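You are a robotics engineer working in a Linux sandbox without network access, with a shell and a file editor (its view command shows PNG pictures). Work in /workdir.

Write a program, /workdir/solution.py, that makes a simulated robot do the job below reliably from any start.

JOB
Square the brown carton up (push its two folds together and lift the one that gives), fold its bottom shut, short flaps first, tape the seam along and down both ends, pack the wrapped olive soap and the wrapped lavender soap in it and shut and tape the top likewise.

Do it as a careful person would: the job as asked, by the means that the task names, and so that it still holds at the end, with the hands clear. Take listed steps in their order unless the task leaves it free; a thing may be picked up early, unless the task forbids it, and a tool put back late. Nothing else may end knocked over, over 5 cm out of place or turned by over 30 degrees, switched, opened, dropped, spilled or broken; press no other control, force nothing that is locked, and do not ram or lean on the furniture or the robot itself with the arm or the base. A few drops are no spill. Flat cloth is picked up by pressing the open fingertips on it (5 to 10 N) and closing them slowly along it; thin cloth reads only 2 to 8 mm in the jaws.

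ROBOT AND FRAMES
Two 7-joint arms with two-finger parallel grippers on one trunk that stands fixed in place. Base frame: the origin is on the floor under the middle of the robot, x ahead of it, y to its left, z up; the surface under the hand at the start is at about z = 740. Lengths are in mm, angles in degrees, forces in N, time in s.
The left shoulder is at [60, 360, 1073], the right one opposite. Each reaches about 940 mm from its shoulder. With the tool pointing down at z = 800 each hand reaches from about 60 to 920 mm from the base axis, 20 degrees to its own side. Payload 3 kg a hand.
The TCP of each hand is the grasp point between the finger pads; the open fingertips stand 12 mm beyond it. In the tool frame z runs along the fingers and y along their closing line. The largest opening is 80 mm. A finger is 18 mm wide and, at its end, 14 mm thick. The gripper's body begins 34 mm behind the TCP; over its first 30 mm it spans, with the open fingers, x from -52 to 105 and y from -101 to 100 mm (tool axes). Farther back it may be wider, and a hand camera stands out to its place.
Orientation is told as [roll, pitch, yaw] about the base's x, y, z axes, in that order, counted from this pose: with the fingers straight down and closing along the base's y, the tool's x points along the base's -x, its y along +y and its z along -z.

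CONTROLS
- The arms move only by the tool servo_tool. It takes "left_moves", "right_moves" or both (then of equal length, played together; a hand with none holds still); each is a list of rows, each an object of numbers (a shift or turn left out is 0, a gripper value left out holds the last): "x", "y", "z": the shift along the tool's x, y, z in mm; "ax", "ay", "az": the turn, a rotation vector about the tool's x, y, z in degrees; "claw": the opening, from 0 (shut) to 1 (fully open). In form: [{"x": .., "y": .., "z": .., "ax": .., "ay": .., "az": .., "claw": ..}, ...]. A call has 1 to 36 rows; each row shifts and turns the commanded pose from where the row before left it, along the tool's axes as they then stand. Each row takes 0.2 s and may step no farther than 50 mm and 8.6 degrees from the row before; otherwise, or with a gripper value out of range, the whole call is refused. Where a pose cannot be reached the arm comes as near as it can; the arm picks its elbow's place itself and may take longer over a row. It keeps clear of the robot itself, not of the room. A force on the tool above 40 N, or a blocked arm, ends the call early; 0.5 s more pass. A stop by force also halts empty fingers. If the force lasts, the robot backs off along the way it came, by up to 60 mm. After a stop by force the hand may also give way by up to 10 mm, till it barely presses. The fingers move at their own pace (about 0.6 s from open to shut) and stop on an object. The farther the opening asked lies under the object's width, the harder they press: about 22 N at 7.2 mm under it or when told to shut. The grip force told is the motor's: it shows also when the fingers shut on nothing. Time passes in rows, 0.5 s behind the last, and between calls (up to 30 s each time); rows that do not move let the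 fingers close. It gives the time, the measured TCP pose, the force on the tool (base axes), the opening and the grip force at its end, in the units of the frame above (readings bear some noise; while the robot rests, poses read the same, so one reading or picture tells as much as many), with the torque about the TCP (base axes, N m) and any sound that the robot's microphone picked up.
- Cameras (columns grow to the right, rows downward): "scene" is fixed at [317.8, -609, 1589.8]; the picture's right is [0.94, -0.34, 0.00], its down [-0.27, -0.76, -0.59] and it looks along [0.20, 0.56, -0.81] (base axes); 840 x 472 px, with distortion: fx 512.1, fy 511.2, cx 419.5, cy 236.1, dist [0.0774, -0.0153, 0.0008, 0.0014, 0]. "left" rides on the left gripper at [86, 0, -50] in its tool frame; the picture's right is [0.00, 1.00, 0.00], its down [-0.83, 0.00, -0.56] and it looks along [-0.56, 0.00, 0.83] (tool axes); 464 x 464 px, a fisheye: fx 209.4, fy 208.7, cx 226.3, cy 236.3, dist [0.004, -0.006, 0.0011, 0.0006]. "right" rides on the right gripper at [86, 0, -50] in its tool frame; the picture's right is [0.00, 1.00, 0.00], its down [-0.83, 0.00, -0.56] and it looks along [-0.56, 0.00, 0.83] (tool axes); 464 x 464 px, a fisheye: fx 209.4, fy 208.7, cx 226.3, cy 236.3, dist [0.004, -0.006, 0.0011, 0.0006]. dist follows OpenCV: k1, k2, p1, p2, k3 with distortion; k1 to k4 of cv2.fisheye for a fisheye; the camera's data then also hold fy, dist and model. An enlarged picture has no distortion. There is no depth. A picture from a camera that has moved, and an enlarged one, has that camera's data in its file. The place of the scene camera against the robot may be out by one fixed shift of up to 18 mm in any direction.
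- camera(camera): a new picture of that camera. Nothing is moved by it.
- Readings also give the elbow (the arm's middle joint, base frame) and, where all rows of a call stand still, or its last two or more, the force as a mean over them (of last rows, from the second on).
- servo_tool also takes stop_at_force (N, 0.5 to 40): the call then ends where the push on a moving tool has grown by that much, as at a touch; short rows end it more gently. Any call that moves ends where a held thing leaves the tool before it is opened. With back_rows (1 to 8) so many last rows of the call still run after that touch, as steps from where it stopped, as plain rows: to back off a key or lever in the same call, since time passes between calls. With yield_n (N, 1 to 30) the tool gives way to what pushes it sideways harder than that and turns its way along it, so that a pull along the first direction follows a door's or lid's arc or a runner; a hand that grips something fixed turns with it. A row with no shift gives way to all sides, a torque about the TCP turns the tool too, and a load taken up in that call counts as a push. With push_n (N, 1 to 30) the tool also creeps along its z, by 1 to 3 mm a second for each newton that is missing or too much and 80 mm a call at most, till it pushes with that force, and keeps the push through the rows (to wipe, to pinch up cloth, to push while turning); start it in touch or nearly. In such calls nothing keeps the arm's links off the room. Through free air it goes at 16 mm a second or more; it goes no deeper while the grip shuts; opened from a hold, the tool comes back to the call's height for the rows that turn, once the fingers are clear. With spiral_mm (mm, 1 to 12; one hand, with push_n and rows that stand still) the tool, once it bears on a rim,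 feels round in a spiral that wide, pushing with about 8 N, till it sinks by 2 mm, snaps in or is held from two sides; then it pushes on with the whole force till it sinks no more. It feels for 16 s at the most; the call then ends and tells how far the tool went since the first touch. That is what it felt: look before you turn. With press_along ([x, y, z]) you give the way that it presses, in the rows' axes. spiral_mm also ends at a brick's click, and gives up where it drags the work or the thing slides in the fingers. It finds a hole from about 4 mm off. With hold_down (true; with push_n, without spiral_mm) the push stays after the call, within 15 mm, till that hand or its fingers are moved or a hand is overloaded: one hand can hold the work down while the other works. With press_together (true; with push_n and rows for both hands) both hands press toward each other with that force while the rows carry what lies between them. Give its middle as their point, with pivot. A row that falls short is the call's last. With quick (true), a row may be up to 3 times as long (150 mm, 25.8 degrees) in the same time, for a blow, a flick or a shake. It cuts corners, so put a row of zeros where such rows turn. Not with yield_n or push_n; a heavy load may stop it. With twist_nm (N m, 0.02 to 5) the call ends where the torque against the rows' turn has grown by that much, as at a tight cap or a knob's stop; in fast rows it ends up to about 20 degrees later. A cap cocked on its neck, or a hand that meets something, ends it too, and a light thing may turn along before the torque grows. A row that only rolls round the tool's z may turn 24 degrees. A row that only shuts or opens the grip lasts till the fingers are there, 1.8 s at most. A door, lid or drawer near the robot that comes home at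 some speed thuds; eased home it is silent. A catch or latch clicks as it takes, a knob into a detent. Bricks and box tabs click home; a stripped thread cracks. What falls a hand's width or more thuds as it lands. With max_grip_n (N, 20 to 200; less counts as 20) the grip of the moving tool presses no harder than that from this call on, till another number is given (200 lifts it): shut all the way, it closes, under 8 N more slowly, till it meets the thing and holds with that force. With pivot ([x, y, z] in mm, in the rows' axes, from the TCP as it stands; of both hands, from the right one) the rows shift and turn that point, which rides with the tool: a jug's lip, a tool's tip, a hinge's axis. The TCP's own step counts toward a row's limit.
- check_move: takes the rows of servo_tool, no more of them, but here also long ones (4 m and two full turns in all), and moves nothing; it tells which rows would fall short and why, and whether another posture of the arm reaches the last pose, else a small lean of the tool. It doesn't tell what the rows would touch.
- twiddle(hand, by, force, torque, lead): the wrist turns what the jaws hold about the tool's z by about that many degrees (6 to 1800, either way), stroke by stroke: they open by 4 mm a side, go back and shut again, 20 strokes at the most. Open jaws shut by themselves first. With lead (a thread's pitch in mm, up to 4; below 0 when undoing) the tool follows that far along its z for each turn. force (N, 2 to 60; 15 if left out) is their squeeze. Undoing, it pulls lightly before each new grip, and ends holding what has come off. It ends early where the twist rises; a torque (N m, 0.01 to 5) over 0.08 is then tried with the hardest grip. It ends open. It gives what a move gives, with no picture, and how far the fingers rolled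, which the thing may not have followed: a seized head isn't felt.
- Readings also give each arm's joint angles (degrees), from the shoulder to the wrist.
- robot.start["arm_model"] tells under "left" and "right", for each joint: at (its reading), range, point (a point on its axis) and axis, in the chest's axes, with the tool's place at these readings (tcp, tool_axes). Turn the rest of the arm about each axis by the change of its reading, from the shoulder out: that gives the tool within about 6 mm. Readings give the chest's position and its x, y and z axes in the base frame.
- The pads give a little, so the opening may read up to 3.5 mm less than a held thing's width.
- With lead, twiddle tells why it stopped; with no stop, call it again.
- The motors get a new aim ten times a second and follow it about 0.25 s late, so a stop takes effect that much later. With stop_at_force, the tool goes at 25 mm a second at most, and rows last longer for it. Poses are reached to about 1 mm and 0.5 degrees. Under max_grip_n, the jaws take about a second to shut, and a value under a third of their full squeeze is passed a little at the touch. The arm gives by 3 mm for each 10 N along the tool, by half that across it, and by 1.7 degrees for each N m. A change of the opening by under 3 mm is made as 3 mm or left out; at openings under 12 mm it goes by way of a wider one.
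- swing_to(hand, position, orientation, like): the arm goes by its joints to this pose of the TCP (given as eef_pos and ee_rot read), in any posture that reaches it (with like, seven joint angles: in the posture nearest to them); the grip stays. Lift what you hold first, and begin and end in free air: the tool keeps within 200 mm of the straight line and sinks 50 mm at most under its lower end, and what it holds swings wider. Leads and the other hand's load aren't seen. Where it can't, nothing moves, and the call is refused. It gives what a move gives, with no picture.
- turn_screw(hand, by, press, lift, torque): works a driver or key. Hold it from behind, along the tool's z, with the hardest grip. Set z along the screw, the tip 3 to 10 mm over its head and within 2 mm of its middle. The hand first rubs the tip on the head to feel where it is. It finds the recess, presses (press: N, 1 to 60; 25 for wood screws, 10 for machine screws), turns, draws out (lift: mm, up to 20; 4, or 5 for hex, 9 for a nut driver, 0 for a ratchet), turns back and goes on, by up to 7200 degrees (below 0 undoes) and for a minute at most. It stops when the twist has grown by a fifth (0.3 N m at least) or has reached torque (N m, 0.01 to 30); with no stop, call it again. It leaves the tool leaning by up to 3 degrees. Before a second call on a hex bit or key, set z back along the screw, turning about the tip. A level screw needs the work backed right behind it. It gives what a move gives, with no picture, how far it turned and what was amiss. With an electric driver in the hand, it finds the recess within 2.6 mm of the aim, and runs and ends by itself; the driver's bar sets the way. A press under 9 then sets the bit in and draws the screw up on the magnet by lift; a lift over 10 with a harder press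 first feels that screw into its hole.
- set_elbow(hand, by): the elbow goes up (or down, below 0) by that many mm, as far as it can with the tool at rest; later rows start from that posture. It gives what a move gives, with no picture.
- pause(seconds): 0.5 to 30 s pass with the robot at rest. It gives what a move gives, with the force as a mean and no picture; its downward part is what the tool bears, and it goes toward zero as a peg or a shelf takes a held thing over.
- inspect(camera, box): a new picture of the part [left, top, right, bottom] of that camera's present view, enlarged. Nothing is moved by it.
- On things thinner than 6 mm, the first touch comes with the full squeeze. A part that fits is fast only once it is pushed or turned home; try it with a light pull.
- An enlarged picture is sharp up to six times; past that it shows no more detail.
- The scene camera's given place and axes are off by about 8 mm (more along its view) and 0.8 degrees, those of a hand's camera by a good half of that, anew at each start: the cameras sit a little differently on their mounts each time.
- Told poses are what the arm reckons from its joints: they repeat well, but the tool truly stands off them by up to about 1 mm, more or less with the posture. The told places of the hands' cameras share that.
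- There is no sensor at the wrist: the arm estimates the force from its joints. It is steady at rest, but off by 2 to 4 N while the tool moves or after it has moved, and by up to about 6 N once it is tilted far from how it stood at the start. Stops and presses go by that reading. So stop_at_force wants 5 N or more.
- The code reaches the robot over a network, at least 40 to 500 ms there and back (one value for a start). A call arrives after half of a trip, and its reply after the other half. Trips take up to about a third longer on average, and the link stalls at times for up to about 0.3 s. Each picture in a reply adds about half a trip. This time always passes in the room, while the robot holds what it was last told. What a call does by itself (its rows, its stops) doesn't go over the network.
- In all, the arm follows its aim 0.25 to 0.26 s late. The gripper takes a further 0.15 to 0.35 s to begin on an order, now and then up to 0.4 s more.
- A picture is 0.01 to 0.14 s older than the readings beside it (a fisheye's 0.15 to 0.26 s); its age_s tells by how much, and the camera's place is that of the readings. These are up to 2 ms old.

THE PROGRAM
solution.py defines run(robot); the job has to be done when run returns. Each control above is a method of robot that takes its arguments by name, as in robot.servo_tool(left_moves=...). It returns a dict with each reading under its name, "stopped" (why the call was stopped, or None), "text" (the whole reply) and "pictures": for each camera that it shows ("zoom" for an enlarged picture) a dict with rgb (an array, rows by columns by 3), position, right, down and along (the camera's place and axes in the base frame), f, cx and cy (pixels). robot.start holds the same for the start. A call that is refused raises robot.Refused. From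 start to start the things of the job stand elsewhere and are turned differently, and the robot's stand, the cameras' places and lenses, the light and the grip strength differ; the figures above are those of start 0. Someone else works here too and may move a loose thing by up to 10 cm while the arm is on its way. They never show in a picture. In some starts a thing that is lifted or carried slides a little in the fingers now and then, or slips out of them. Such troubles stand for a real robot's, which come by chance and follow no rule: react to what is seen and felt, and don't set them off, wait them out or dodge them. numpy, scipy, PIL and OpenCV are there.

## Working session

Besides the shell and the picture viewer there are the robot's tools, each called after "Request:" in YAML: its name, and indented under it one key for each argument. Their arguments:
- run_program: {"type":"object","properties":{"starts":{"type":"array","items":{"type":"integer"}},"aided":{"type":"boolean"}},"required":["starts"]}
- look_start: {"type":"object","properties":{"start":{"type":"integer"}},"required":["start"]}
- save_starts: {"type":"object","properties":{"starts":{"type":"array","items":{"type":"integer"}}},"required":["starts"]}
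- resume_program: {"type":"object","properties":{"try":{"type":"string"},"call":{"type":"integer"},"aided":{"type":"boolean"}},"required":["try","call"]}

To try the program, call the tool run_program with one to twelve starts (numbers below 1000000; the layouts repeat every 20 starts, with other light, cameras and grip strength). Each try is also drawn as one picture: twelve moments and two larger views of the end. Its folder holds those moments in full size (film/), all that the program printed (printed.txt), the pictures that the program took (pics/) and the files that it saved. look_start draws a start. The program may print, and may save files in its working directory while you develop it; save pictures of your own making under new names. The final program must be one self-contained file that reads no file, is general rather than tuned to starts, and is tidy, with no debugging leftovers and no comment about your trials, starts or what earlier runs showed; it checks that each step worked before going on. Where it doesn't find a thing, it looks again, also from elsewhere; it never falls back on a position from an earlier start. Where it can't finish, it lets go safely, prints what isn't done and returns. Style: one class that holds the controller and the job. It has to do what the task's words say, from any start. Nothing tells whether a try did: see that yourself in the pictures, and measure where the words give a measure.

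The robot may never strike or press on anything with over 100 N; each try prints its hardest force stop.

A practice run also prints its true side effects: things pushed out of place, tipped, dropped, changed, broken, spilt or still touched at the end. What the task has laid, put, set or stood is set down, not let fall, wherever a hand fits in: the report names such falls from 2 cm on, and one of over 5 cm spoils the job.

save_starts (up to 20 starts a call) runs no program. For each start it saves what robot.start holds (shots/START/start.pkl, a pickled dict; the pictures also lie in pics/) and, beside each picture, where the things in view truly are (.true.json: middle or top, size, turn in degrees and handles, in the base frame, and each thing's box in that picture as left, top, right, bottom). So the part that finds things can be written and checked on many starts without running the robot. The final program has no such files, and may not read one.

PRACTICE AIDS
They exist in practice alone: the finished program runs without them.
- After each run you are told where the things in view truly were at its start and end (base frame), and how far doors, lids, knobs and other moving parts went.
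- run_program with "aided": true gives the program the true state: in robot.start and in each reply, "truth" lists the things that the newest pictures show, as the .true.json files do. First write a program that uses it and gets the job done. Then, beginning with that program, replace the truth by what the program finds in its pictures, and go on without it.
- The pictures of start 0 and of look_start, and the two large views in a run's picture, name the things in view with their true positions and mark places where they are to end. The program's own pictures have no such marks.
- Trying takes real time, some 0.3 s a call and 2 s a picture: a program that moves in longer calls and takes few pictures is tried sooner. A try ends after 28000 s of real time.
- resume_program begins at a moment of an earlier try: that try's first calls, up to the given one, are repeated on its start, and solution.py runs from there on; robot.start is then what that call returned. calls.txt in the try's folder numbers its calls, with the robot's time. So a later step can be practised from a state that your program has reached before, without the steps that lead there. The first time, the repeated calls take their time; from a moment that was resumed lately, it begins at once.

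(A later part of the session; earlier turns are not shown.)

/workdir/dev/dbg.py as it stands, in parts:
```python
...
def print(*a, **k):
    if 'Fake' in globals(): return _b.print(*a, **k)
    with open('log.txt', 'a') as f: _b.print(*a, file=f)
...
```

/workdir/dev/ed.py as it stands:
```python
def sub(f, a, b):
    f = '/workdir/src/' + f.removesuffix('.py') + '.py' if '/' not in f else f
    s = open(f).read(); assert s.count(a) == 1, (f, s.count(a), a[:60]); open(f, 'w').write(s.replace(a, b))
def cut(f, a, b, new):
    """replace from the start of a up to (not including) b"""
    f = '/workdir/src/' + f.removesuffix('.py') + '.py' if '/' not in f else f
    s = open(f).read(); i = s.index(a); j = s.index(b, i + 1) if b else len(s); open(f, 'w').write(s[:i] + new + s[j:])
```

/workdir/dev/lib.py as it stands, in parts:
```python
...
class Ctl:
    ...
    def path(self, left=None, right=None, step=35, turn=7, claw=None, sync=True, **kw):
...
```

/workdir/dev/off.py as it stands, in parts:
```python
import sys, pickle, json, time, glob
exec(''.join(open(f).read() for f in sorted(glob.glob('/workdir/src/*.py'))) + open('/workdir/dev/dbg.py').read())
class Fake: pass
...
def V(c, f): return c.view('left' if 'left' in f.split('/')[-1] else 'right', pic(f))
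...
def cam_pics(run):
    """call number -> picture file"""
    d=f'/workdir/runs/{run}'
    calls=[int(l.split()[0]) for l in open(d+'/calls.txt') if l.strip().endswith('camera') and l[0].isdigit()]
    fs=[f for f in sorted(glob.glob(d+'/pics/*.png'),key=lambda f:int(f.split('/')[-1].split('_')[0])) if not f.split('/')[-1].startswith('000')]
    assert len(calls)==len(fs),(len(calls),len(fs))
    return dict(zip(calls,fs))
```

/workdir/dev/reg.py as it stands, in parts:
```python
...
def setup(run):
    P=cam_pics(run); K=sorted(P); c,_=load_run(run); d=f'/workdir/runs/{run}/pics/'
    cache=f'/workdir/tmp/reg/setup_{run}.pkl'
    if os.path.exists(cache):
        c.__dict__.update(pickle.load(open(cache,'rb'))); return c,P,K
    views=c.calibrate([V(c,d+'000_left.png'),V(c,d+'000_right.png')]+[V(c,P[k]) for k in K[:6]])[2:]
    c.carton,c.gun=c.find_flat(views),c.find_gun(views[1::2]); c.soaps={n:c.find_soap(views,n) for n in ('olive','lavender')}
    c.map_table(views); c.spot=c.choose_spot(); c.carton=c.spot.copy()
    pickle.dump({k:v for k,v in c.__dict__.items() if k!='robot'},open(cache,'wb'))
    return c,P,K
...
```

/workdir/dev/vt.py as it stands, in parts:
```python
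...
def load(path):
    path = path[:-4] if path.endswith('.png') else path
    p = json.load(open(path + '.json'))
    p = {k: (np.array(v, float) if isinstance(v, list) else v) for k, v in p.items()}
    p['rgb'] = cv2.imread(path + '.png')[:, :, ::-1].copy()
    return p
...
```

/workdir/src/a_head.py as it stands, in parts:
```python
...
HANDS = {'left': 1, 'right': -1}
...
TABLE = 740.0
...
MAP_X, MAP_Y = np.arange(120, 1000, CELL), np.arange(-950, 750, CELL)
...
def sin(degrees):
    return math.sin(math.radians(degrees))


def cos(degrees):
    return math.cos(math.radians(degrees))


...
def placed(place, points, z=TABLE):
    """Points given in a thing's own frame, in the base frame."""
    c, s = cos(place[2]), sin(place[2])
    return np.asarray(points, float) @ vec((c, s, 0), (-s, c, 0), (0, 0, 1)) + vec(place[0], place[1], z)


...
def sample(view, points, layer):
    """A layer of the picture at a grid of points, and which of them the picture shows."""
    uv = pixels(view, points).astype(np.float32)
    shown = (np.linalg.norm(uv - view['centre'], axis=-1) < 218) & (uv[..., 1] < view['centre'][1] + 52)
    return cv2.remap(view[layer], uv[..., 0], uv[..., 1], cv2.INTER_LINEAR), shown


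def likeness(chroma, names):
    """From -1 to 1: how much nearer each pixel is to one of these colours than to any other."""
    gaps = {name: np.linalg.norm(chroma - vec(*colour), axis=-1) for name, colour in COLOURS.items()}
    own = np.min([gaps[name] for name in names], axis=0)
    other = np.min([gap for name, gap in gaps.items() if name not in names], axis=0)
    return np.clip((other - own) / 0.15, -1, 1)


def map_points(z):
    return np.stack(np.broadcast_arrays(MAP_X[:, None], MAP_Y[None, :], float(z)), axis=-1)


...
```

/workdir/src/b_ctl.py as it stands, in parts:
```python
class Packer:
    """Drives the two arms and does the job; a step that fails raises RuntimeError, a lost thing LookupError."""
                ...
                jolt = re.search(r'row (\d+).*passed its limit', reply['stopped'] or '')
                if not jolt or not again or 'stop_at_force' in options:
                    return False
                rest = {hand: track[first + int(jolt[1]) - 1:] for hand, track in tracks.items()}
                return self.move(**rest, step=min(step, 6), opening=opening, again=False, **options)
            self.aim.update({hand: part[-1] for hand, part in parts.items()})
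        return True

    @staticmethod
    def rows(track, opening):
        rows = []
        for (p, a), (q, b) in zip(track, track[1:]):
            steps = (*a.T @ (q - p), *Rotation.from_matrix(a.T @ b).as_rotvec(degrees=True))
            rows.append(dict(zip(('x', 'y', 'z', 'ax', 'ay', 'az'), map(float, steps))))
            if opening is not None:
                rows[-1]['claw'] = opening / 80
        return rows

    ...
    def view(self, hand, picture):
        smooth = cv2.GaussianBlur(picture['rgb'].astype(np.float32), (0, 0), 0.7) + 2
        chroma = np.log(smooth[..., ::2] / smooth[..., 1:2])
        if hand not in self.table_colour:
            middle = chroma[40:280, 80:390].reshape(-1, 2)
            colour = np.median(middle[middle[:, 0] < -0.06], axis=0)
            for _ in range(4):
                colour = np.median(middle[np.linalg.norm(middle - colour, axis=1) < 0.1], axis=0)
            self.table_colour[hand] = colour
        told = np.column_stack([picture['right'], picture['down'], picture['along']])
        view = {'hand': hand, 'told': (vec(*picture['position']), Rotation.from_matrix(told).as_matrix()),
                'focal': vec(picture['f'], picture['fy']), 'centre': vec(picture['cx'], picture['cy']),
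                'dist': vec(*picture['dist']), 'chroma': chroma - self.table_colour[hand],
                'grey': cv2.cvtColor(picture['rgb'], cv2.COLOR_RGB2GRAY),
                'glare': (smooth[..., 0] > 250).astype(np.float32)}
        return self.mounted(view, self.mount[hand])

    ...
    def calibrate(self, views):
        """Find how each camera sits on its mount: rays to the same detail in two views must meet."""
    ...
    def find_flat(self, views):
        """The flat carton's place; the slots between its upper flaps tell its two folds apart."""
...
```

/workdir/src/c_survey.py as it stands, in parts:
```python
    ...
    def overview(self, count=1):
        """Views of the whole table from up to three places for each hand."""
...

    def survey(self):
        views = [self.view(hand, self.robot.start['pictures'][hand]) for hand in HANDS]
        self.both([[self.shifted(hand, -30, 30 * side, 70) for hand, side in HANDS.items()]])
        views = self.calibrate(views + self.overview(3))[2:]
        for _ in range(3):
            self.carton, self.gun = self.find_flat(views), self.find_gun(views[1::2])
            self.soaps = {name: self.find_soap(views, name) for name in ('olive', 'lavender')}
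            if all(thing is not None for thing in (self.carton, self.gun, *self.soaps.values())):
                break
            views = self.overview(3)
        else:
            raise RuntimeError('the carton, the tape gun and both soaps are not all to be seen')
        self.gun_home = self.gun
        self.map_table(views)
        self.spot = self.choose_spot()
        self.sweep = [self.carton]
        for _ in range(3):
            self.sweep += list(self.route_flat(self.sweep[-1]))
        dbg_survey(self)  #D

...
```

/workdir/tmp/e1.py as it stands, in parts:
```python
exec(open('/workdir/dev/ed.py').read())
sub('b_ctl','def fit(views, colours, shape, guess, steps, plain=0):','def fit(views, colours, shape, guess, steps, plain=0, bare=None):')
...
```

View /workdir/tmp/a.jpg

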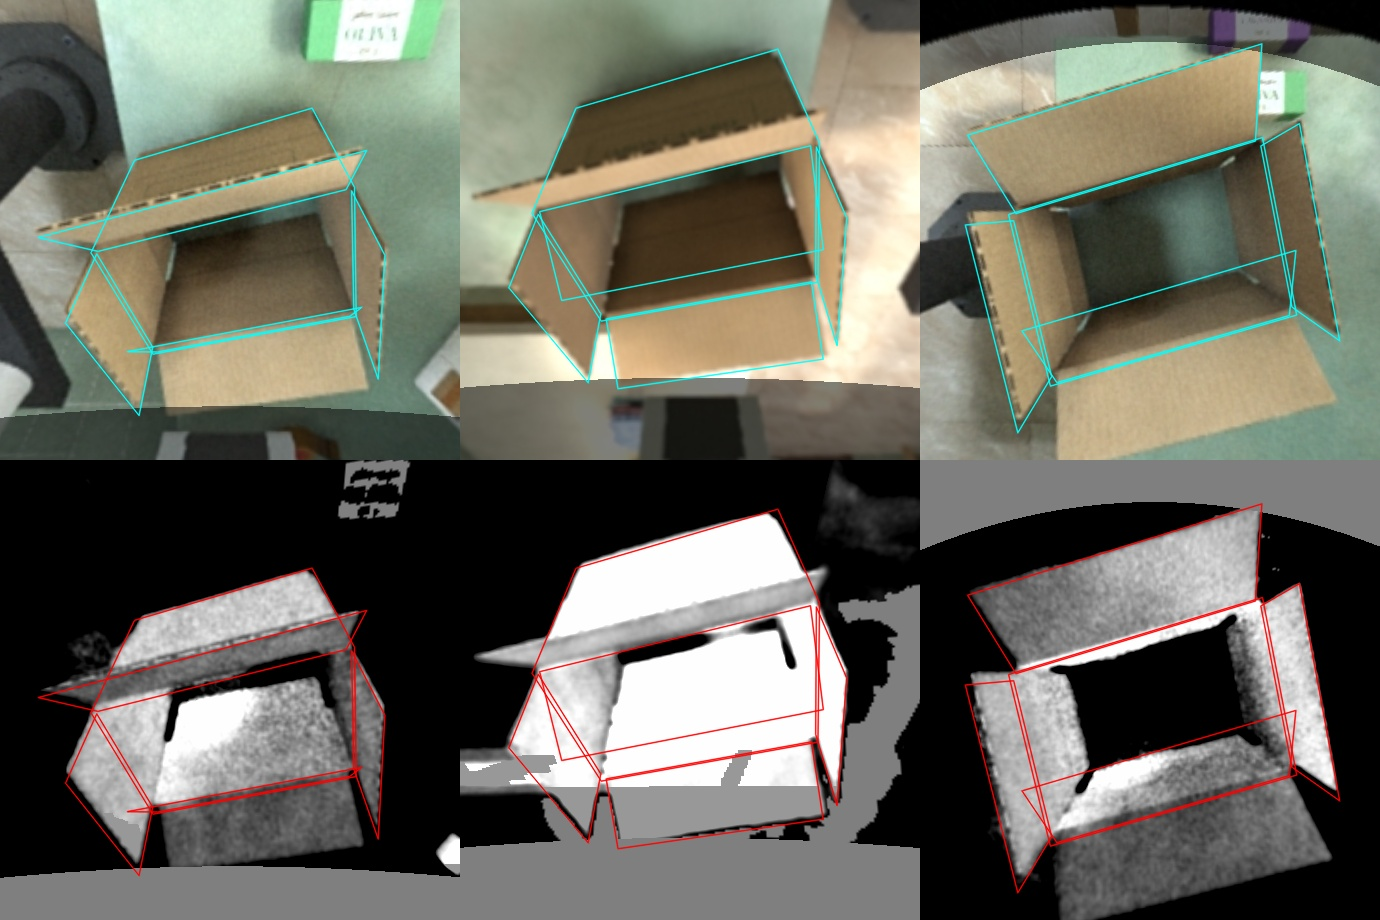

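```bash
cd /workdir && export OMP_NUM_THREADS=1 OPENBLAS_NUM_THREADS=1; R=($(ls runs | grep -E '^081_')); (python3 dev/reg.py src new ${R[@]:0:6} > tmp/o1.txt 2>&1 & python3 dev/reg.py src new ${R[@]:6} > tmp/o2.txt 2>&1; wait); cat > tmp/col.py <<'E'
import sys,pickle
exec(open('/workdir/dev/off.py').read())
import builtins
np.set_printoptions(precision=2,suppress=True,linewidth=200,floatmode='fixed')
for run in sorted(f.split('setup_')[1][:-4] for f in glob.glob('/workdir/tmp/reg/setup_*.pkl')):
    r=Fake(); r.start=pickle.load(open('/workdir/shots/0/start.pkl','rb')); c=Packer(r)
    c.__dict__.update(pickle.load(open(f'/workdir/tmp/reg/setup_{run}.pkl','rb')))
    P=cam_pics(run); K=sorted(P); views=[V(c,P[k]) for k in K[:6]]; flat=c.find_flat(views)
    grid=np.stack(np.meshgrid(np.linspace(-150,150,30),np.linspace(-100,100,20),[10]),-1)[:,:,0]
    s=f'{run[-3:]} front {MAP_X[np.argmax(c.ground[:,240]>0)]:.0f}'
    R=pickle.load(open(f'/workdir/tmp/reg/new_{run}.pkl','rb'))
    sp=[v for v in R.values() if v[1][3]<-34 and v[1][5]==0]
    for hand in HANDS:
        px=[]
        for v in views:
            if v['hand']==hand:
                ch,sh=sample(v,placed(flat,grid),'chroma'); px.append(ch[sh])
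        px=np.vstack(px); m=np.median(px,0) if len(px) else np.zeros(2)
        s+=f' | {hand[0]} flat {m} {np.median(likeness(px,["card"])) if len(px) else 0:5.2f}'
        if sp:
            rim,f,g,files=sp[0]; v=V(c,files[0 if hand=='left' else 1]); side=-1 if hand=='left' else 1
            rr,xx=np.meshgrid(np.linspace(10,55,8),np.linspace(-90,90,20))
            ch,sh=sample(v,placed(f,np.stack([xx,side*(77+rr*sin(40)),rr*cos(40)],-1),rim),'chroma'); px=ch[sh]
            s+=f' flap {np.median(px,0)} {np.median(likeness(px,["card"])):5.2f}'
    builtins.print(s)
E
python3 tmp/col.py | grep front
```

```text
100 front 288 | l flat [ 0.32 -0.19]  1.00 flap [ 0.29 -0.12]  0.63 | r flat [ 0.32 -0.17]  1.00 flap [ 0.30 -0.14]  0.84
101 front 436 | l flat [ 0.32 -0.17]  1.00 flap [ 0.29 -0.12]  0.57 | r flat [ 0.30 -0.17]  1.00 flap [ 0.30 -0.14]  0.83
102 front 344 | l flat [ 0.34 -0.18]  1.00 flap [ 0.31 -0.14]  0.84 | r flat [ 0.33 -0.15]  1.00 flap [ 0.32 -0.11]  0.58
103 front 436 | l flat [ 0.33 -0.20]  1.00 flap [ 0.30 -0.13]  0.68 | r flat [ 0.31 -0.19]  1.00 flap [ 0.30 -0.16]  1.00
110 front 436 | l flat [ 0.31 -0.18]  1.00 flap [ 0.22 -0.14]  0.36 | r flat [ 0.33 -0.18]  1.00 flap [ 0.31 -0.16]  1.00
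111 front 344 | l flat [ 0.34 -0.18]  1.00 flap [ 0.30 -0.12]  0.60 | r flat [ 0.32 -0.18]  1.00 flap [ 0.31 -0.15]  1.00
112 front 336 | l flat [ 0.34 -0.18]  1.00 flap [ 0.31 -0.12]  0.70 | r flat [ 0.31 -0.17]  1.00 flap [ 0.31 -0.14]  0.93
113 front 356 | l flat [ 0.34 -0.17]  1.00 flap [ 0.30 -0.11]  0.53 | r flat [ 0.33 -0.17]  1.00 flap [ 0.32 -0.13]  0.86
114 front 240 | l flat [ 0.34 -0.18]  1.00 flap [ 0.30 -0.13]  0.67 | r flat [ 0.35 -0.16]  1.00 flap [ 0.34 -0.12]  0.80
t87 front 288 | l flat [ 0.32 -0.20]  1.00 flap [ 0.28 -0.14]  0.79 | r flat [ 0.32 -0.19]  1.00 flap [ 0.31 -0.15]  1.00
t95 front 340 | l flat [ 0.34 -0.21]  1.00 flap [ 0.30 -0.15]  0.98 | r flat [ 0.31 -0.16]  1.00 flap [ 0.28 -0.10]  0.27
t99 front 240 | l flat [ 0.34 -0.21]  1.00 flap [ 0.30 -0.17]  1.00 | r flat [ 0.34 -0.15]  1.00 flap [ 0.30 -0.10]  0.38
120 front 288 | l flat [ 0.34 -0.20]  1.00 flap [ 0.30 -0.14]  0.89 | r flat [ 0.33 -0.16]  1.00 flap [ 0.32 -0.12]  0.66
121 front 436 | l flat [ 0.30 -0.18]  1.00 flap [ 0.27 -0.13]  0.58 | r flat [ 0.31 -0.17]  1.00 flap [ 0.31 -0.16]  1.00
122 front 340 | l flat [ 0.32 -0.21]  1.00 flap [ 0.29 -0.14]  0.80 | r flat [ 0.29 -0.16]  1.00 flap [ 0.29 -0.15]  0.88
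123 front 436 | l flat [ 0.29 -0.19]  1.00 flap [ 0.27 -0.13]  0.53 | r flat [ 0.31 -0.19]  1.00 flap [ 0.32 -0.15]  1.00
124 front 388 | l flat [ 0.36 -0.22]  1.00 flap [ 0.31 -0.15]  0.96 | r flat [ 0.35 -0.20]  1.00 flap [ 0.32 -0.15]  1.00
125 front 288 | l flat [ 0.32 -0.19]  1.00 flap [ 0.29 -0.13]  0.73 | r flat [ 0.31 -0.16]  1.00 flap [ 0.32 -0.14]  0.97
126 front 440 | l flat [ 0.35 -0.21]  1.00 flap [ 0.31 -0.15]  0.99 | r flat [ 0.32 -0.17]  1.00 flap [ 0.31 -0.13]  0.85
127 front 284 | l flat [ 0.33 -0.20]  1.00 flap [ 0.29 -0.14]  0.84 | r flat [ 0.32 -0.17]  1.00 flap [ 0.31 -0.11]  0.58
128 front 236 | l flat [ 0.34 -0.16]  1.00 flap [ 0.31 -0.11]  0.55 | r flat [ 0.32 -0.14]  0.94 flap [ 0.31 -0.10]  0.47
129 front 236 | l flat [ 0.32 -0.17]  1.00 flap [ 0.28 -0.13]  0.65 | r flat [ 0.33 -0.16]  1.00 flap [ 0.32 -0.14]  0.95
130 front 436 | l flat [ 0.32 -0.22]  1.00 flap [ 0.29 -0.14]  0.76 | r flat [ 0.30 -0.17]  1.00 flap [ 0.28 -0.12]  0.57
131 front 436 | l flat [ 0.33 -0.21]  1.00 flap [ 0.29 -0.14]  0.84 | r flat [ 0.33 -0.21]  1.00 flap [ 0.32 -0.18]  1.00
132 front 336 | l flat [ 0.35 -0.17]  1.00 flap [ 0.35 -0.15]  1.00 | r flat [ 0.33 -0.16]  1.00 flap [ 0.31 -0.16]  1.00
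133 front 388 | l flat [ 0.31 -0.19]  1.00 flap [ 0.28 -0.14]  0.74 | r flat [ 0.32 -0.19]  1.00 flap [ 0.32 -0.16]  1.00
134 front 236 | l flat [ 0.32 -0.16]  1.00 flap [ 0.29 -0.13]  0.74 | r flat [ 0.34 -0.17]  1.00 flap [ 0.34 -0.16]  1.00
135 front 340 | l flat [ 0.33 -0.21]  1.00 flap [ 0.30 -0.15]  0.90 | r flat [ 0.30 -0.15]  0.95 flap [ 0.29 -0.11]  0.43
136 front 388 | l flat [ 0.34 -0.18]  1.00 flap [ 0.30 -0.12]  0.56 | r flat [ 0.33 -0.18]  1.00 flap [ 0.33 -0.14]  0.99
137 front 336 | l flat [ 0.34 -0.17]  1.00 flap [ 0.30 -0.12]  0.59 | r flat [ 0.33 -0.17]  1.00 flap [ 0.33 -0.14]  0.96
138 front 388 | l flat [ 0.33 -0.22]  1.00 flap [ 0.29 -0.15]  0.96 | r flat [ 0.33 -0.20]  1.00 flap [ 0.31 -0.15]  0.99
139 front 240 | l flat [ 0.31 -0.16]  1.00 flap [ 0.26 -0.10]  0.22 | r flat [ 0.33 -0.18]  1.00 flap [ 0.32 -0.15]  1.00
140 front 288 | l flat [ 0.32 -0.20]  1.00 flap [ 0.29 -0.15]  0.94 | r flat [ 0.32 -0.17]  1.00 flap [ 0.34 -0.18]  1.00
141 front 436 | l flat [ 0.29 -0.19]  1.00 flap [ 0.26 -0.14]  0.62 | r flat [ 0.31 -0.17]  1.00 flap [ 0.31 -0.14]  0.93
142 front 336 | l flat [ 0.33 -0.18]  1.00 flap [ 0.30 -0.13]  0.76 | r flat [ 0.29 -0.38]  1.00 flap [ 0.29 -0.36]  1.00
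143 front 436 | l flat [ 0.34 -0.21]  1.00 flap [ 0.30 -0.15]  0.95 | r flat [ 0.30 -0.17]  1.00 flap [ 0.29 -0.14]  0.76
142 front 336 | l flat [ 0.33 -0.18]  1.00 flap [ 0.30 -0.13]  0.75 | r flat [ 0.29 -0.38]  1.00 flap [ 0.29 -0.36]  1.00
144 front 388 | l flat [ 0.33 -0.19]  1.00 flap [ 0.30 -0.13]  0.74 | r flat [ 0.33 -0.20]  1.00 flap [ 0.31 -0.16]  1.00
145 front 336 | l flat [ 0.33 -0.20]  1.00 flap [ 0.30 -0.15]  0.93 | r flat [ 0.32 -0.16]  1.00 flap [ 0.32 -0.12]  0.77
146 front 436 | l flat [ 0.32 -0.22]  1.00 flap [ 0.29 -0.16]  0.97 | r flat [ 0.31 -0.17]  1.00 flap [ 0.31 -0.14]  0.96
147 front 288 | l flat [ 0.33 -0.20]  1.00 flap [ 0.29 -0.14]  0.79 | r flat [ 0.31 -0.17]  1.00 flap [ 0.31 -0.13]  0.80
148 front 236 | l flat [ 0.35 -0.17]  1.00 flap [ 0.32 -0.13]  0.83 | r flat [ 0.35 -0.16]  1.00 flap [ 0.33 -0.14]  0.93
149 front 236 | l flat [ 0.33 -0.17]  1.00 flap [ 0.31 -0.13]  0.79 | r flat [ 0.33 -0.17]  1.00 flap [ 0.34 -0.16]  1.00
150 front 120 | l flat [ 0.13 -0.21]  0.20 flap [ 0.10 -0.16] -0.30 | r flat [ 0.32 -0.19]  1.00 flap [ 0.31 -0.17]  1.00
151 front 356 | l flat [ 0.35 -0.19]  1.00 flap [ 0.31 -0.13]  0.84 | r flat [ 0.34 -0.20]  1.00 flap [ 0.33 -0.17]  1.00
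158 front 388 | l flat [ 0.35 -0.20]  1.00 flap [ 0.36 -0.19]  1.00 | r flat [ 0.36 -0.20]  1.00 flap [ 0.37 -0.18]  1.00
162 front 340 | l flat [ 0.33 -0.17]  1.00 flap [ 0.30 -0.12]  0.66 | r flat [ 0.33 -0.16]  1.00 flap [ 0.33 -0.13]  0.81
172 front 336 | l flat [ 0.32 -0.19]  1.00 flap [ 0.30 -0.16]  1.00 | r flat [ 0.29 -0.15]  0.88 flap [ 0.31 -0.13]  0.72
```

```bash
cd /workdir && cat > tmp/ref.py <<'E'
import sys,pickle
exec(open('/workdir/dev/off.py').read())
import builtins
np.set_printoptions(precision=2,suppress=True,linewidth=200,floatmode='fixed')
ims=[]
for run,hand in (('081_start142','right'),('081_start150','left')):
    c=pickle.load(open(f'/workdir/tmp/reg/setup_{run}.pkl','rb')); P=cam_pics(run); K=sorted(P)
    im=cv2.imread(f'/workdir/runs/{run}/pics/000_{hand}.png'); sm=cv2.GaussianBlur(im[:,:,::-1].astype(np.float32),(0,0),.7)+2
    ch=np.log(sm[...,::2]/sm[...,1:2]); near=np.linalg.norm(ch-c['table_colour'][hand],axis=-1)<0.06
    m=im.copy(); m[near]=(255,0,255); cv2.rectangle(m,(80,40),(390,280),(0,255,255),1)
    builtins.print(run,c['table_colour'])
    ims.append(np.hstack([im,m,cv2.imread([P[k] for k in K[:6] if hand in P[k]][0])]))
cv2.imwrite('/workdir/tmp/a.jpg',np.vstack(ims))
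E
python3 tmp/ref.py; grep -n "table_colour" src/*.py dev/*.py
```

```text
081_start142 {'left': array([-0.13, -0.18], dtype=float32), 'right': array([ 0.02, -0.00], dtype=float32)}
081_start150 {'left': array([-0.00, -0.08], dtype=float32), 'right': array([-0.12, -0.15], dtype=float32)}
src/b_ctl.py:10:        self.table_colour = {}
src/b_ctl.py:148:        if hand not in self.table_colour:
src/b_ctl.py:153:            self.table_colour[hand] = colour
src/b_ctl.py:157:                'dist': vec(*picture['dist']), 'chroma': chroma - self.table_colour[hand],
```

View /workdir/tmp/a.jpg

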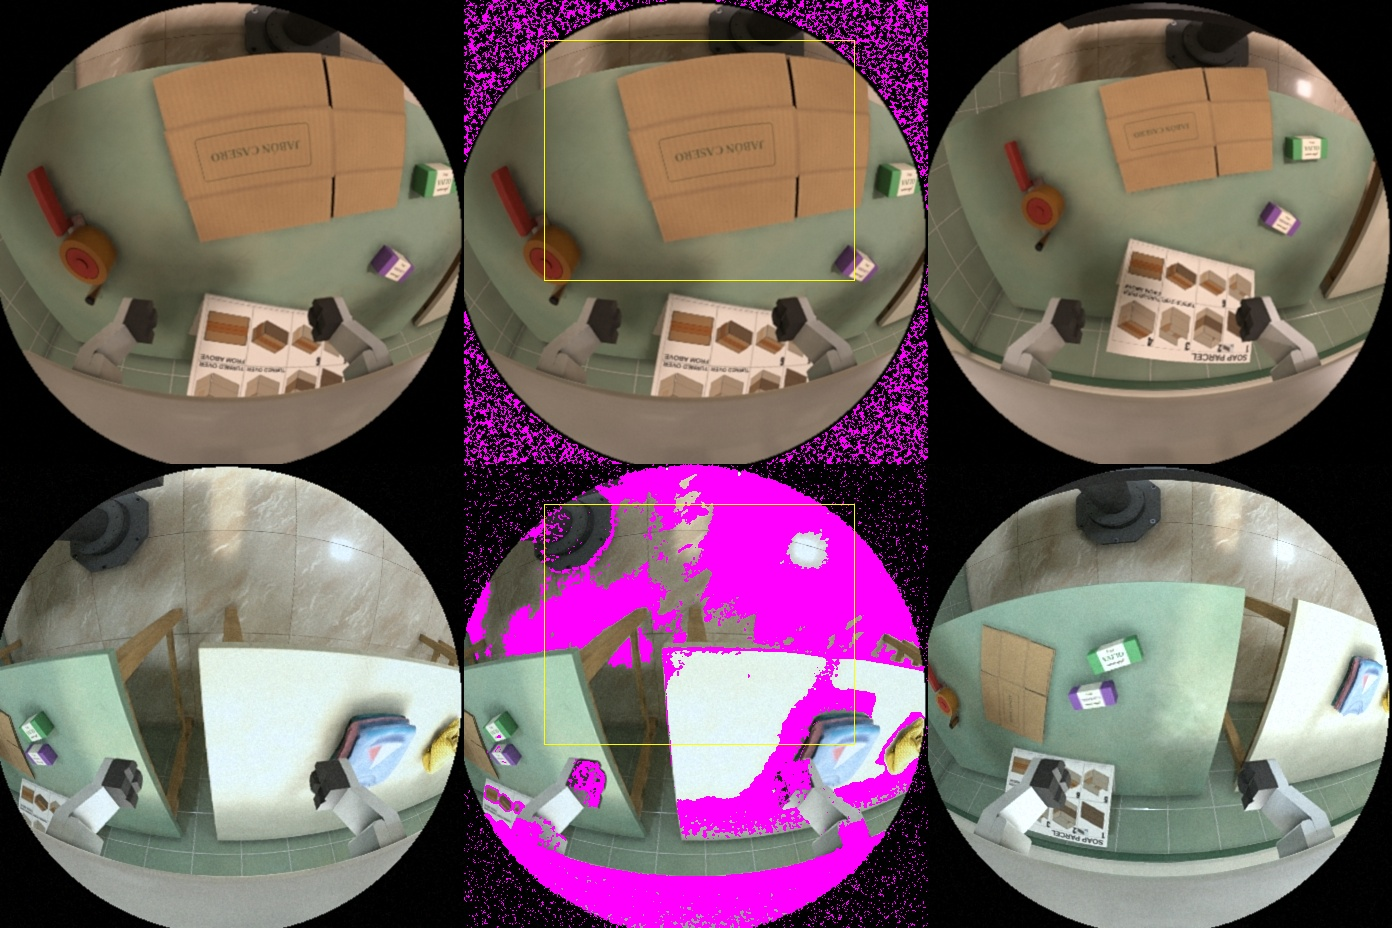

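```bash
cd /workdir && cat > tmp/e2.py <<'E'
exec(open('/workdir/dev/ed.py').read())
sub('b_ctl','self.table_colour = {}','self.table_colour = {hand: np.zeros(2, np.float32) for hand in HANDS}')
cut('b_ctl','        if hand not in self.table_colour:','        told = np.column_stack','')
sub('b_ctl','''    @staticmethod
    def fit(views''','''    def balance(self, views):
        """Find how each camera shows the table top, the greenest large thing ahead, and count colours from that."""
        ahead = map_points(TABLE)[(MAP_X > 450) & (MAP_X < 800)][:, np.abs(MAP_Y + 50) < 400]
        for hand in HANDS:
            samples = [sample(view, ahead, 'chroma') for view in views if view['hand'] == hand]
            seen = np.vstack([chroma[shown] for chroma, shown in samples])
            colour = np.median(seen[seen[:, 0] < np.percentile(seen[:, 0], 40)], axis=0)
            for _ in range(4):
                colour = np.median(seen[np.linalg.norm(seen - colour, axis=1) < 0.1], axis=0)
            self.table_colour[hand] = colour
        return [dict(view, chroma=view['chroma'] - self.table_colour[view['hand']]) for view in views]

    @staticmethod
    def fit(views''')
import glob
f=[f for f in glob.glob('/workdir/src/*.py') if 'def survey(' in open(f).read()][0]
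sub(f,'views = self.calibrate(views + self.overview(3))[2:]','views = self.balance(self.calibrate(views + self.overview(3))[2:])')
sub('/workdir/dev/reg.py',"[V(c,P[k]) for k in K[:6]])[2:]\n","[V(c,P[k]) for k in K[:6]])[2:]\n    views=c.balance(views)\n")
E
python3 tmp/e2.py; mkdir -p tmp/reg0 && mv tmp/reg/setup_* tmp/reg0/; for f in tmp/reg/new_*; do mv $f ${f/new_/prev_}; done
cat > tmp/bal.py <<'E'
import sys,pickle
exec(open('/workdir/dev/off.py').read())
import builtins,os
np.set_printoptions(precision=2,suppress=True,linewidth=200,floatmode='fixed')
out=[]
for d in sorted(glob.glob('/workdir/runs/0[5-8]*')):
    run=d.split('/')[-1]
    try: P=cam_pics(run)
    except Exception: continue
    K=sorted(P)
    if len(K)<6 or K[0]>6: continue
    r=Fake(); r.start=pickle.load(open('/workdir/shots/0/start.pkl','rb')); c=Packer(r)
    views=[V(c,P[k]) for k in K[:6]]
    if abs(views[0]['position'][2]-1210)>30: continue
    views=c.balance(views); flat=c.find_flat(views)
    if flat is None: builtins.print(run,'no flat'); continue
    grid=np.stack(np.meshgrid(np.linspace(-150,150,30),np.linspace(-100,100,20),[10]),-1)[:,:,0]
    for hand in HANDS:
        px=np.vstack([ch[sh] for ch,sh in (sample(v,placed(flat,grid),'chroma') for v in views if v['hand']==hand)])
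        f0=f'/workdir/tmp/reg0/setup_{run}.pkl'
        dd=c.table_colour[hand]-pickle.load(open(f0,'rb'))['table_colour'][hand] if os.path.exists(f0) else np.zeros(2)
        out.append((*np.median(px,0),*dd))
        if abs(dd).max()>0.03: builtins.print(run,hand,'shift',dd,'card',np.median(px,0))
out=np.array(out); builtins.print(len(out),'\n',np.percentile(out,[0,2,50,98,100],axis=0))
E
python3 tmp/bal.py
```

```text
076_start95 right shift [-0.02  0.04] card [ 0.33 -0.20]
076_start99 left shift [-0.00 -0.06] card [ 0.34 -0.15]
079_start120 left shift [-0.00 -0.03] card [ 0.34 -0.17]
079_start122 right shift [-0.01  0.04] card [ 0.30 -0.20]
079_start126 right shift [-0.00  0.03] card [ 0.33 -0.20]
079_start128 right shift [-0.02  0.04] card [ 0.34 -0.18]
079_start130 right shift [-0.02  0.04] card [ 0.32 -0.21]
080_start132 right shift [-0.03  0.02] card [ 0.36 -0.18]
080_start135 right shift [-0.02  0.06] card [ 0.32 -0.21]
080_start139 left shift [-0.04  0.01] card [ 0.35 -0.17]
080_start141 left shift [-0.03 -0.01] card [ 0.32 -0.19]
080_start142 right shift [-0.04 -0.21] card [ 0.33 -0.18]
080_start143 right shift [-0.01  0.04] card [ 0.32 -0.21]
081_start142 right shift [-0.04 -0.21] card [ 0.33 -0.18]
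081_start145 left shift [ 0.00 -0.04] card [ 0.33 -0.16]
081_start150 left shift [-0.19 -0.03] card [ 0.32 -0.18]
081_start172 right shift [-0.02  0.04] card [ 0.31 -0.19]
198 
 [[ 0.30 -0.22 -0.19 -0.21]
 [ 0.30 -0.21 -0.03 -0.03]
 [ 0.33 -0.18  0.00  0.00]
 [ 0.36 -0.16  0.01  0.04]
 [ 0.36 -0.15  0.02  0.06]]
```

```bash
cd /workdir && export OMP_NUM_THREADS=1 OPENBLAS_NUM_THREADS=1 && R=($(ls runs | grep -E '^(076|079|080|081)_')) && (python3 dev/reg.py src new ${R[@]:0:24} > tmp/o1.txt 2>&1 & python3 dev/reg.py src new ${R[@]:24} > tmp/o2.txt 2>&1; wait); grep -h -v -E '^(calib|table)' tmp/o1.txt tmp/o2.txt | tail -5
```

```text
(no output)
```

```bash
cd /workdir && python3 tmp/cmp.py prev new | grep -v -E "^0.. ... (9.|1[01].|13.) 917.0 \[[^|]* -[23].\.. +-3.\.. +90" | cut -c1-150; cat > tmp/cs.py <<'E'
import pickle,glob,numpy as np
np.set_printoptions(precision=1,suppress=True,linewidth=200)
MX=np.arange(120,1000,4.)
for f in sorted(glob.glob('/workdir/tmp/reg/setup_*.pkl')):
    n=pickle.load(open(f,'rb')); o=pickle.load(open(f.replace('/reg/','/reg0/'),'rb')); s=''
    fr=[MX[np.argmax(c['ground'][:,240]>0)] for c in (o,n)]
    if abs(fr[0]-fr[1])>6: s+=f' front {fr}'
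    if abs(o['spot']-n['spot']).max()>11: s+=f" spot {o['spot']} {n['spot']}"
    if o['gun'] is None or n['gun'] is None or abs(o['gun']-n['gun']).max()>2: s+=f" gun {o['gun']} {n['gun']}"
    for k in o['soaps']:
        if n['soaps'][k] is None or abs(o['soaps'][k][:2]-n['soaps'][k][:2]).max()>2: s+=f" {k} {o['soaps'][k]} {n['soaps'][k]}"
    if s: print(f[-16:-4],s)
E
python3 tmp/cs.py
```

```text
792
median abs diff [0.1 0.2 0.1 0.3 0.3 0.  0.1] p95 [0.6 1.1 0.5 2.8 5.5 0.  0.8]
076 100 504 843.0 [563.9 104.3   5.5  71.7  86.6  90.   -3.3] 0.96 | [564.  104.2   5.4  86.3  79.1  90.   -3.4] 0.96
080 135 523 843.0 [521.8 130.8   7.5  90.   86.7  90.   -3.6] 0.95 | [521.4 130.4   8.   78.   79.6  90.   -3. ] 0.96
080 138 445 843.0 [549.1  83.4  -0.2  76.2  77.4  90.   -4.3] 0.91 | [548.9  83.5   0.   86.7  76.6  90.   -4.2] 0.91
080 138 541 843.0 [548.3  83.9   0.8  75.7  75.8  90.   -3.3] 0.93 | [548.5  83.3   0.6  87.9  77.   90.   -3.9] 0.94
081 149 303 917.0 [540.3 113.9  14.8  72.5  90.   90.    3.3] 0.95 | [540.2 114.   14.9  73.1  79.1  90.    3.4] 0.95
081 150 101 917.0 [578.6  71.   37.  -31.4  71.6  90.   18.9] 0.4 | [569.   96.9  -1.  -19.7 -40.6  90.    0.9] 0.71
081 150 115 917.0 [571.2 115.4  10.9  14.   10.8   0.   16.6] 0.73 | [571.7 116.1   7.6  12.3   3.5   0.   15.9] 0.79
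081 150 127 917.0 [573.7 121.6  13.5 -37.2  56.7   0.    1.3] 0.73 | [574.3 122.1  13.3 -42.4 -29.    0.    1.6] 0.84
081 150 136 917.0 [573.5 120.6  13.5 -38.9  55.    0.    1.2] 0.73 | [574.2 122.9  13.2 -41.3 -30.5   0.    1.4] 0.85
081 150 148 917.0 [571.2 119.3  14.  -45.   55.9   0.    3.7] 0.72 | [571.5 121.6  13.5 -46.2 -27.5   0.    3.5] 0.85
081 150 157 917.0 [571.  120.   13.9 -44.1  55.4   0.    3.5] 0.71 | [571.4 121.9  13.6 -46.2 -28.5   0.    3.5] 0.84
081 150 169 917.0 [570.4 120.8  14.6 -46.8  56.5   0.    4.2] 0.71 | [570.8 123.1  14.1 -47.8 -30.    0.    4.1] 0.85
081 150 178 917.0 [570.7 120.5  14.8 -46.8  57.    0.    4.1] 0.7 | [571.1 122.7  14.3 -48.1 -29.    0.    3.9] 0.85
081 150 190 917.0 [570.7 121.3  15.1 -47.3  56.    0.    4.3] 0.7 | [571.2 123.4  14.9 -49.6 -28.8   0.    4.2] 0.84
081 150 199 917.0 [571.2 120.8  15.4 -48.3  55.2   0.    4.5] 0.7 | [571.7 123.2  15.1 -49.7 -27.7   0.    4.4] 0.85
081 150 211 917.0 [570.9 120.5  15.7 -52.6  57.2   0.    4.5] 0.69 | [571.6 123.4  15.3 -51.6 -28.5   0.    4.4] 0.84
081 150 220 917.0 [571.  122.7  15.9 -45.8  54.8   0.    4.5] 0.7 | [571.5 123.6  15.3 -50.7 -29.2   0.    4.4] 0.85
081 150 232 917.0 [570.5 122.8  16.4 -48.6  57.2   0.    4.4] 0.69 | [571.1 124.6  16.1 -50.5 -30.1   0.    4.2] 0.85
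081 172 203 917.0 [533.4 115.3  12.   70.9  85.   90.    1.9] 0.93 | [533.6 115.1  11.4  71.   75.   90.    1.3] 0.93
old spread 355 [-66.7 -42.4 -40.7 -27.3 -22.3] [-41.9 -40.3 -37.6 -34.5 -30.5]
old folded 134 [20.3 41.7 46.5 54.  54.9] [24.  43.6 46.1 54.6 61.1]
old grade [40.5 70.7 74.3 82.5 90.5]
new spread 366 [-66.9 -42.9 -40.5 -27.  -23.5] [-42.5 -40.9 -38.  -33.9 -27.5]
new folded 134 [20.2 43.  46.4 54.1 55.1] [23.2 43.6 46.3 55.1 62.1]
new grade [63.1 73.4 76.4 84.6 91.3]
-----
081 150 127 917.0 [573.7 121.6  13.5 -37.2  56.7   0.    1.3] 0.73 | [574.3 122.1  13.3 -42.4 -29.    0.    1.6] 0.84
081 150 136 917.0 [573.5 120.6  13.5 -38.9  55.    0.    1.2] 0.73 | [574.2 122.9  13.2 -41.3 -30.5   0.    1.4] 0.85
081 150 148 917.0 [571.2 119.3  14.  -45.   55.9   0.    3.7] 0.72 | [571.5 121.6  13.5 -46.2 -27.5   0.    3.5] 0.85
081 150 157 917.0 [571.  120.   13.9 -44.1  55.4   0.    3.5] 0.71 | [571.4 121.9  13.6 -46.2 -28.5   0.    3.5] 0.84
081 150 169 917.0 [570.4 120.8  14.6 -46.8  56.5   0.    4.2] 0.71 | [570.8 123.1  14.1 -47.8 -30.    0.    4.1] 0.85
081 150 178 917.0 [570.7 120.5  14.8 -46.8  57.    0.    4.1] 0.7 | [571.1 122.7  14.3 -48.1 -29.    0.    3.9] 0.85
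081 150 190 917.0 [570.7 121.3  15.1 -47.3  56.    0.    4.3] 0.7 | [571.2 123.4  14.9 -49.6 -28.8   0.    4.2] 0.84
081 150 199 917.0 [571.2 120.8  15.4 -48.3  55.2   0.    4.5] 0.7 | [571.7 123.2  15.1 -49.7 -27.7   0.    4.4] 0.85
081 150 211 917.0 [570.9 120.5  15.7 -52.6  57.2   0.    4.5] 0.69 | [571.6 123.4  15.3 -51.6 -28.5   0.    4.4] 0.84
081 150 220 917.0 [571.  122.7  15.9 -45.8  54.8   0.    4.5] 0.7 | [571.5 123.6  15.3 -50.7 -29.2   0.    4.4] 0.85
081 150 232 917.0 [570.5 122.8  16.4 -48.6  57.2   0.    4.4] 0.69 | [571.1 124.6  16.1 -50.5 -30.1   0.    4.2] 0.85
076_start111  front [np.float64(344.0), np.float64(440.0)] spot [600. 110.   7.] [570. 110.   7.]
079_start125  front [np.float64(288.0), np.float64(336.0)]
081_start150  front [np.float64(120.0), np.float64(436.0)] spot [590. 110.   7.] [570. 110.   7.] lavender [706.6  42.2 -78.7  40. ] [705.8  44.4 -78.7  40. ]
081_start151  front [np.float64(356.0), np.float64(380.0)]
```

```bash
cd /workdir && python3 tmp/v.py new 081_start150:-1; grep -h calib tmp/o1.txt tmp/o2.txt | awk '{print}' | tr -d '[],' | awk '{printf "%s %s | %.0f %.0f %.0f | %.0f %.0f %.0f ;  ", $2,$3,$5,$6,$7,$11,$12,$13; if(NR%3==0) print ""}'
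```

```text
252 537 | -2 4 -4 | 6 5 1 ;  326 771 | -1 2 -1 | 1 -4 1 ;  277 573 | -3 2 3 | 3 6 12 ;  
268 551 | 2 -3 -4 | 1 0 3 ;  225 548 | 0 3 0 | 4 4 -7 ;  249 622 | -1 -0 3 | -1 3 0 ;  
245 650 | 2 -2 3 | -1 3 7 ;  240 576 | -2 1 9 | 0 8 -6 ;  399 950 | -3 -3 3 | 1 7 -11 ;  
264 687 | -2 1 3 | 6 4 2 ;  320 730 | -4 0 0 | 3 7 2 ;  325 755 | 7 0 4 | -1 -2 -9 ;  
313 699 | -1 2 -7 | -5 1 0 ;  360 746 | 3 3 -5 | 2 0 -2 ;  327 621 | 2 -3 -11 | 8 -1 -0 ;  
280 643 | -1 4 -3 | 2 2 -12 ;  276 699 | 1 1 1 | -1 -1 1 ;  223 530 | 3 0 -2 | 1 -6 -5 ;  
301 550 | -3 -2 4 | 3 1 -9 ;  285 663 | -2 -3 1 | 2 1 -6 ;  421 867 | -4 4 6 | 5 -1 -2 ;  
306 661 | 2 0 6 | -3 0 -1 ;  250 588 | -1 -3 1 | -0 -2 -4 ;  244 590 | 2 3 -2 | 2 1 -6 ;  
293 660 | -1 -1 1 | 0 0 -2 ;  276 645 | 1 2 -11 | 0 4 6 ;  298 764 | -3 -6 7 | -3 2 -0 ;  
256 714 | -2 1 -5 | 1 0 4 ;  412 834 | 4 -1 -2 | 0 4 -5 ;  269 619 | -4 -0 1 | -0 1 -1 ;  
243 661 | -0 3 -8 | -0 -0 9 ;  340 635 | -1 1 -13 | -1 2 -5 ;  280 632 | -5 -0 15 | 0 -0 -5 ;  
395 792 | -9 3 5 | 1 3 -5 ;  322 714 | -3 -0 5 | -2 3 2 ;  292 650 | -4 5 -1 | -1 2 -10 ;  
320 782 | -3 1 6 | -4 3 2 ;  260 676 | -0 2 -8 | -1 1 -2 ;  282 618 | -1 1 -1 | 1 -0 2 ;  
343 693 | -1 0 4 | 2 5 -4 ;  250 586 | -0 3 -10 | 3 1 -3 ;  341 714 | -2 1 3 | -1 2 -10 ;  
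377 843 | -1 1 -6 | -6 -1 -1 ;  247 651 | -3 -4 13 | 1 -0 -3 ;  274 590 | -1 4 1 | 2 4 3 ;  
254 575 | -3 0 7 | -3 2 -5 ;  277 597 | 3 -1 -3 | 1 0 -2 ;  301 706 | -3 3 -2 | -1 2 4 ;  
```

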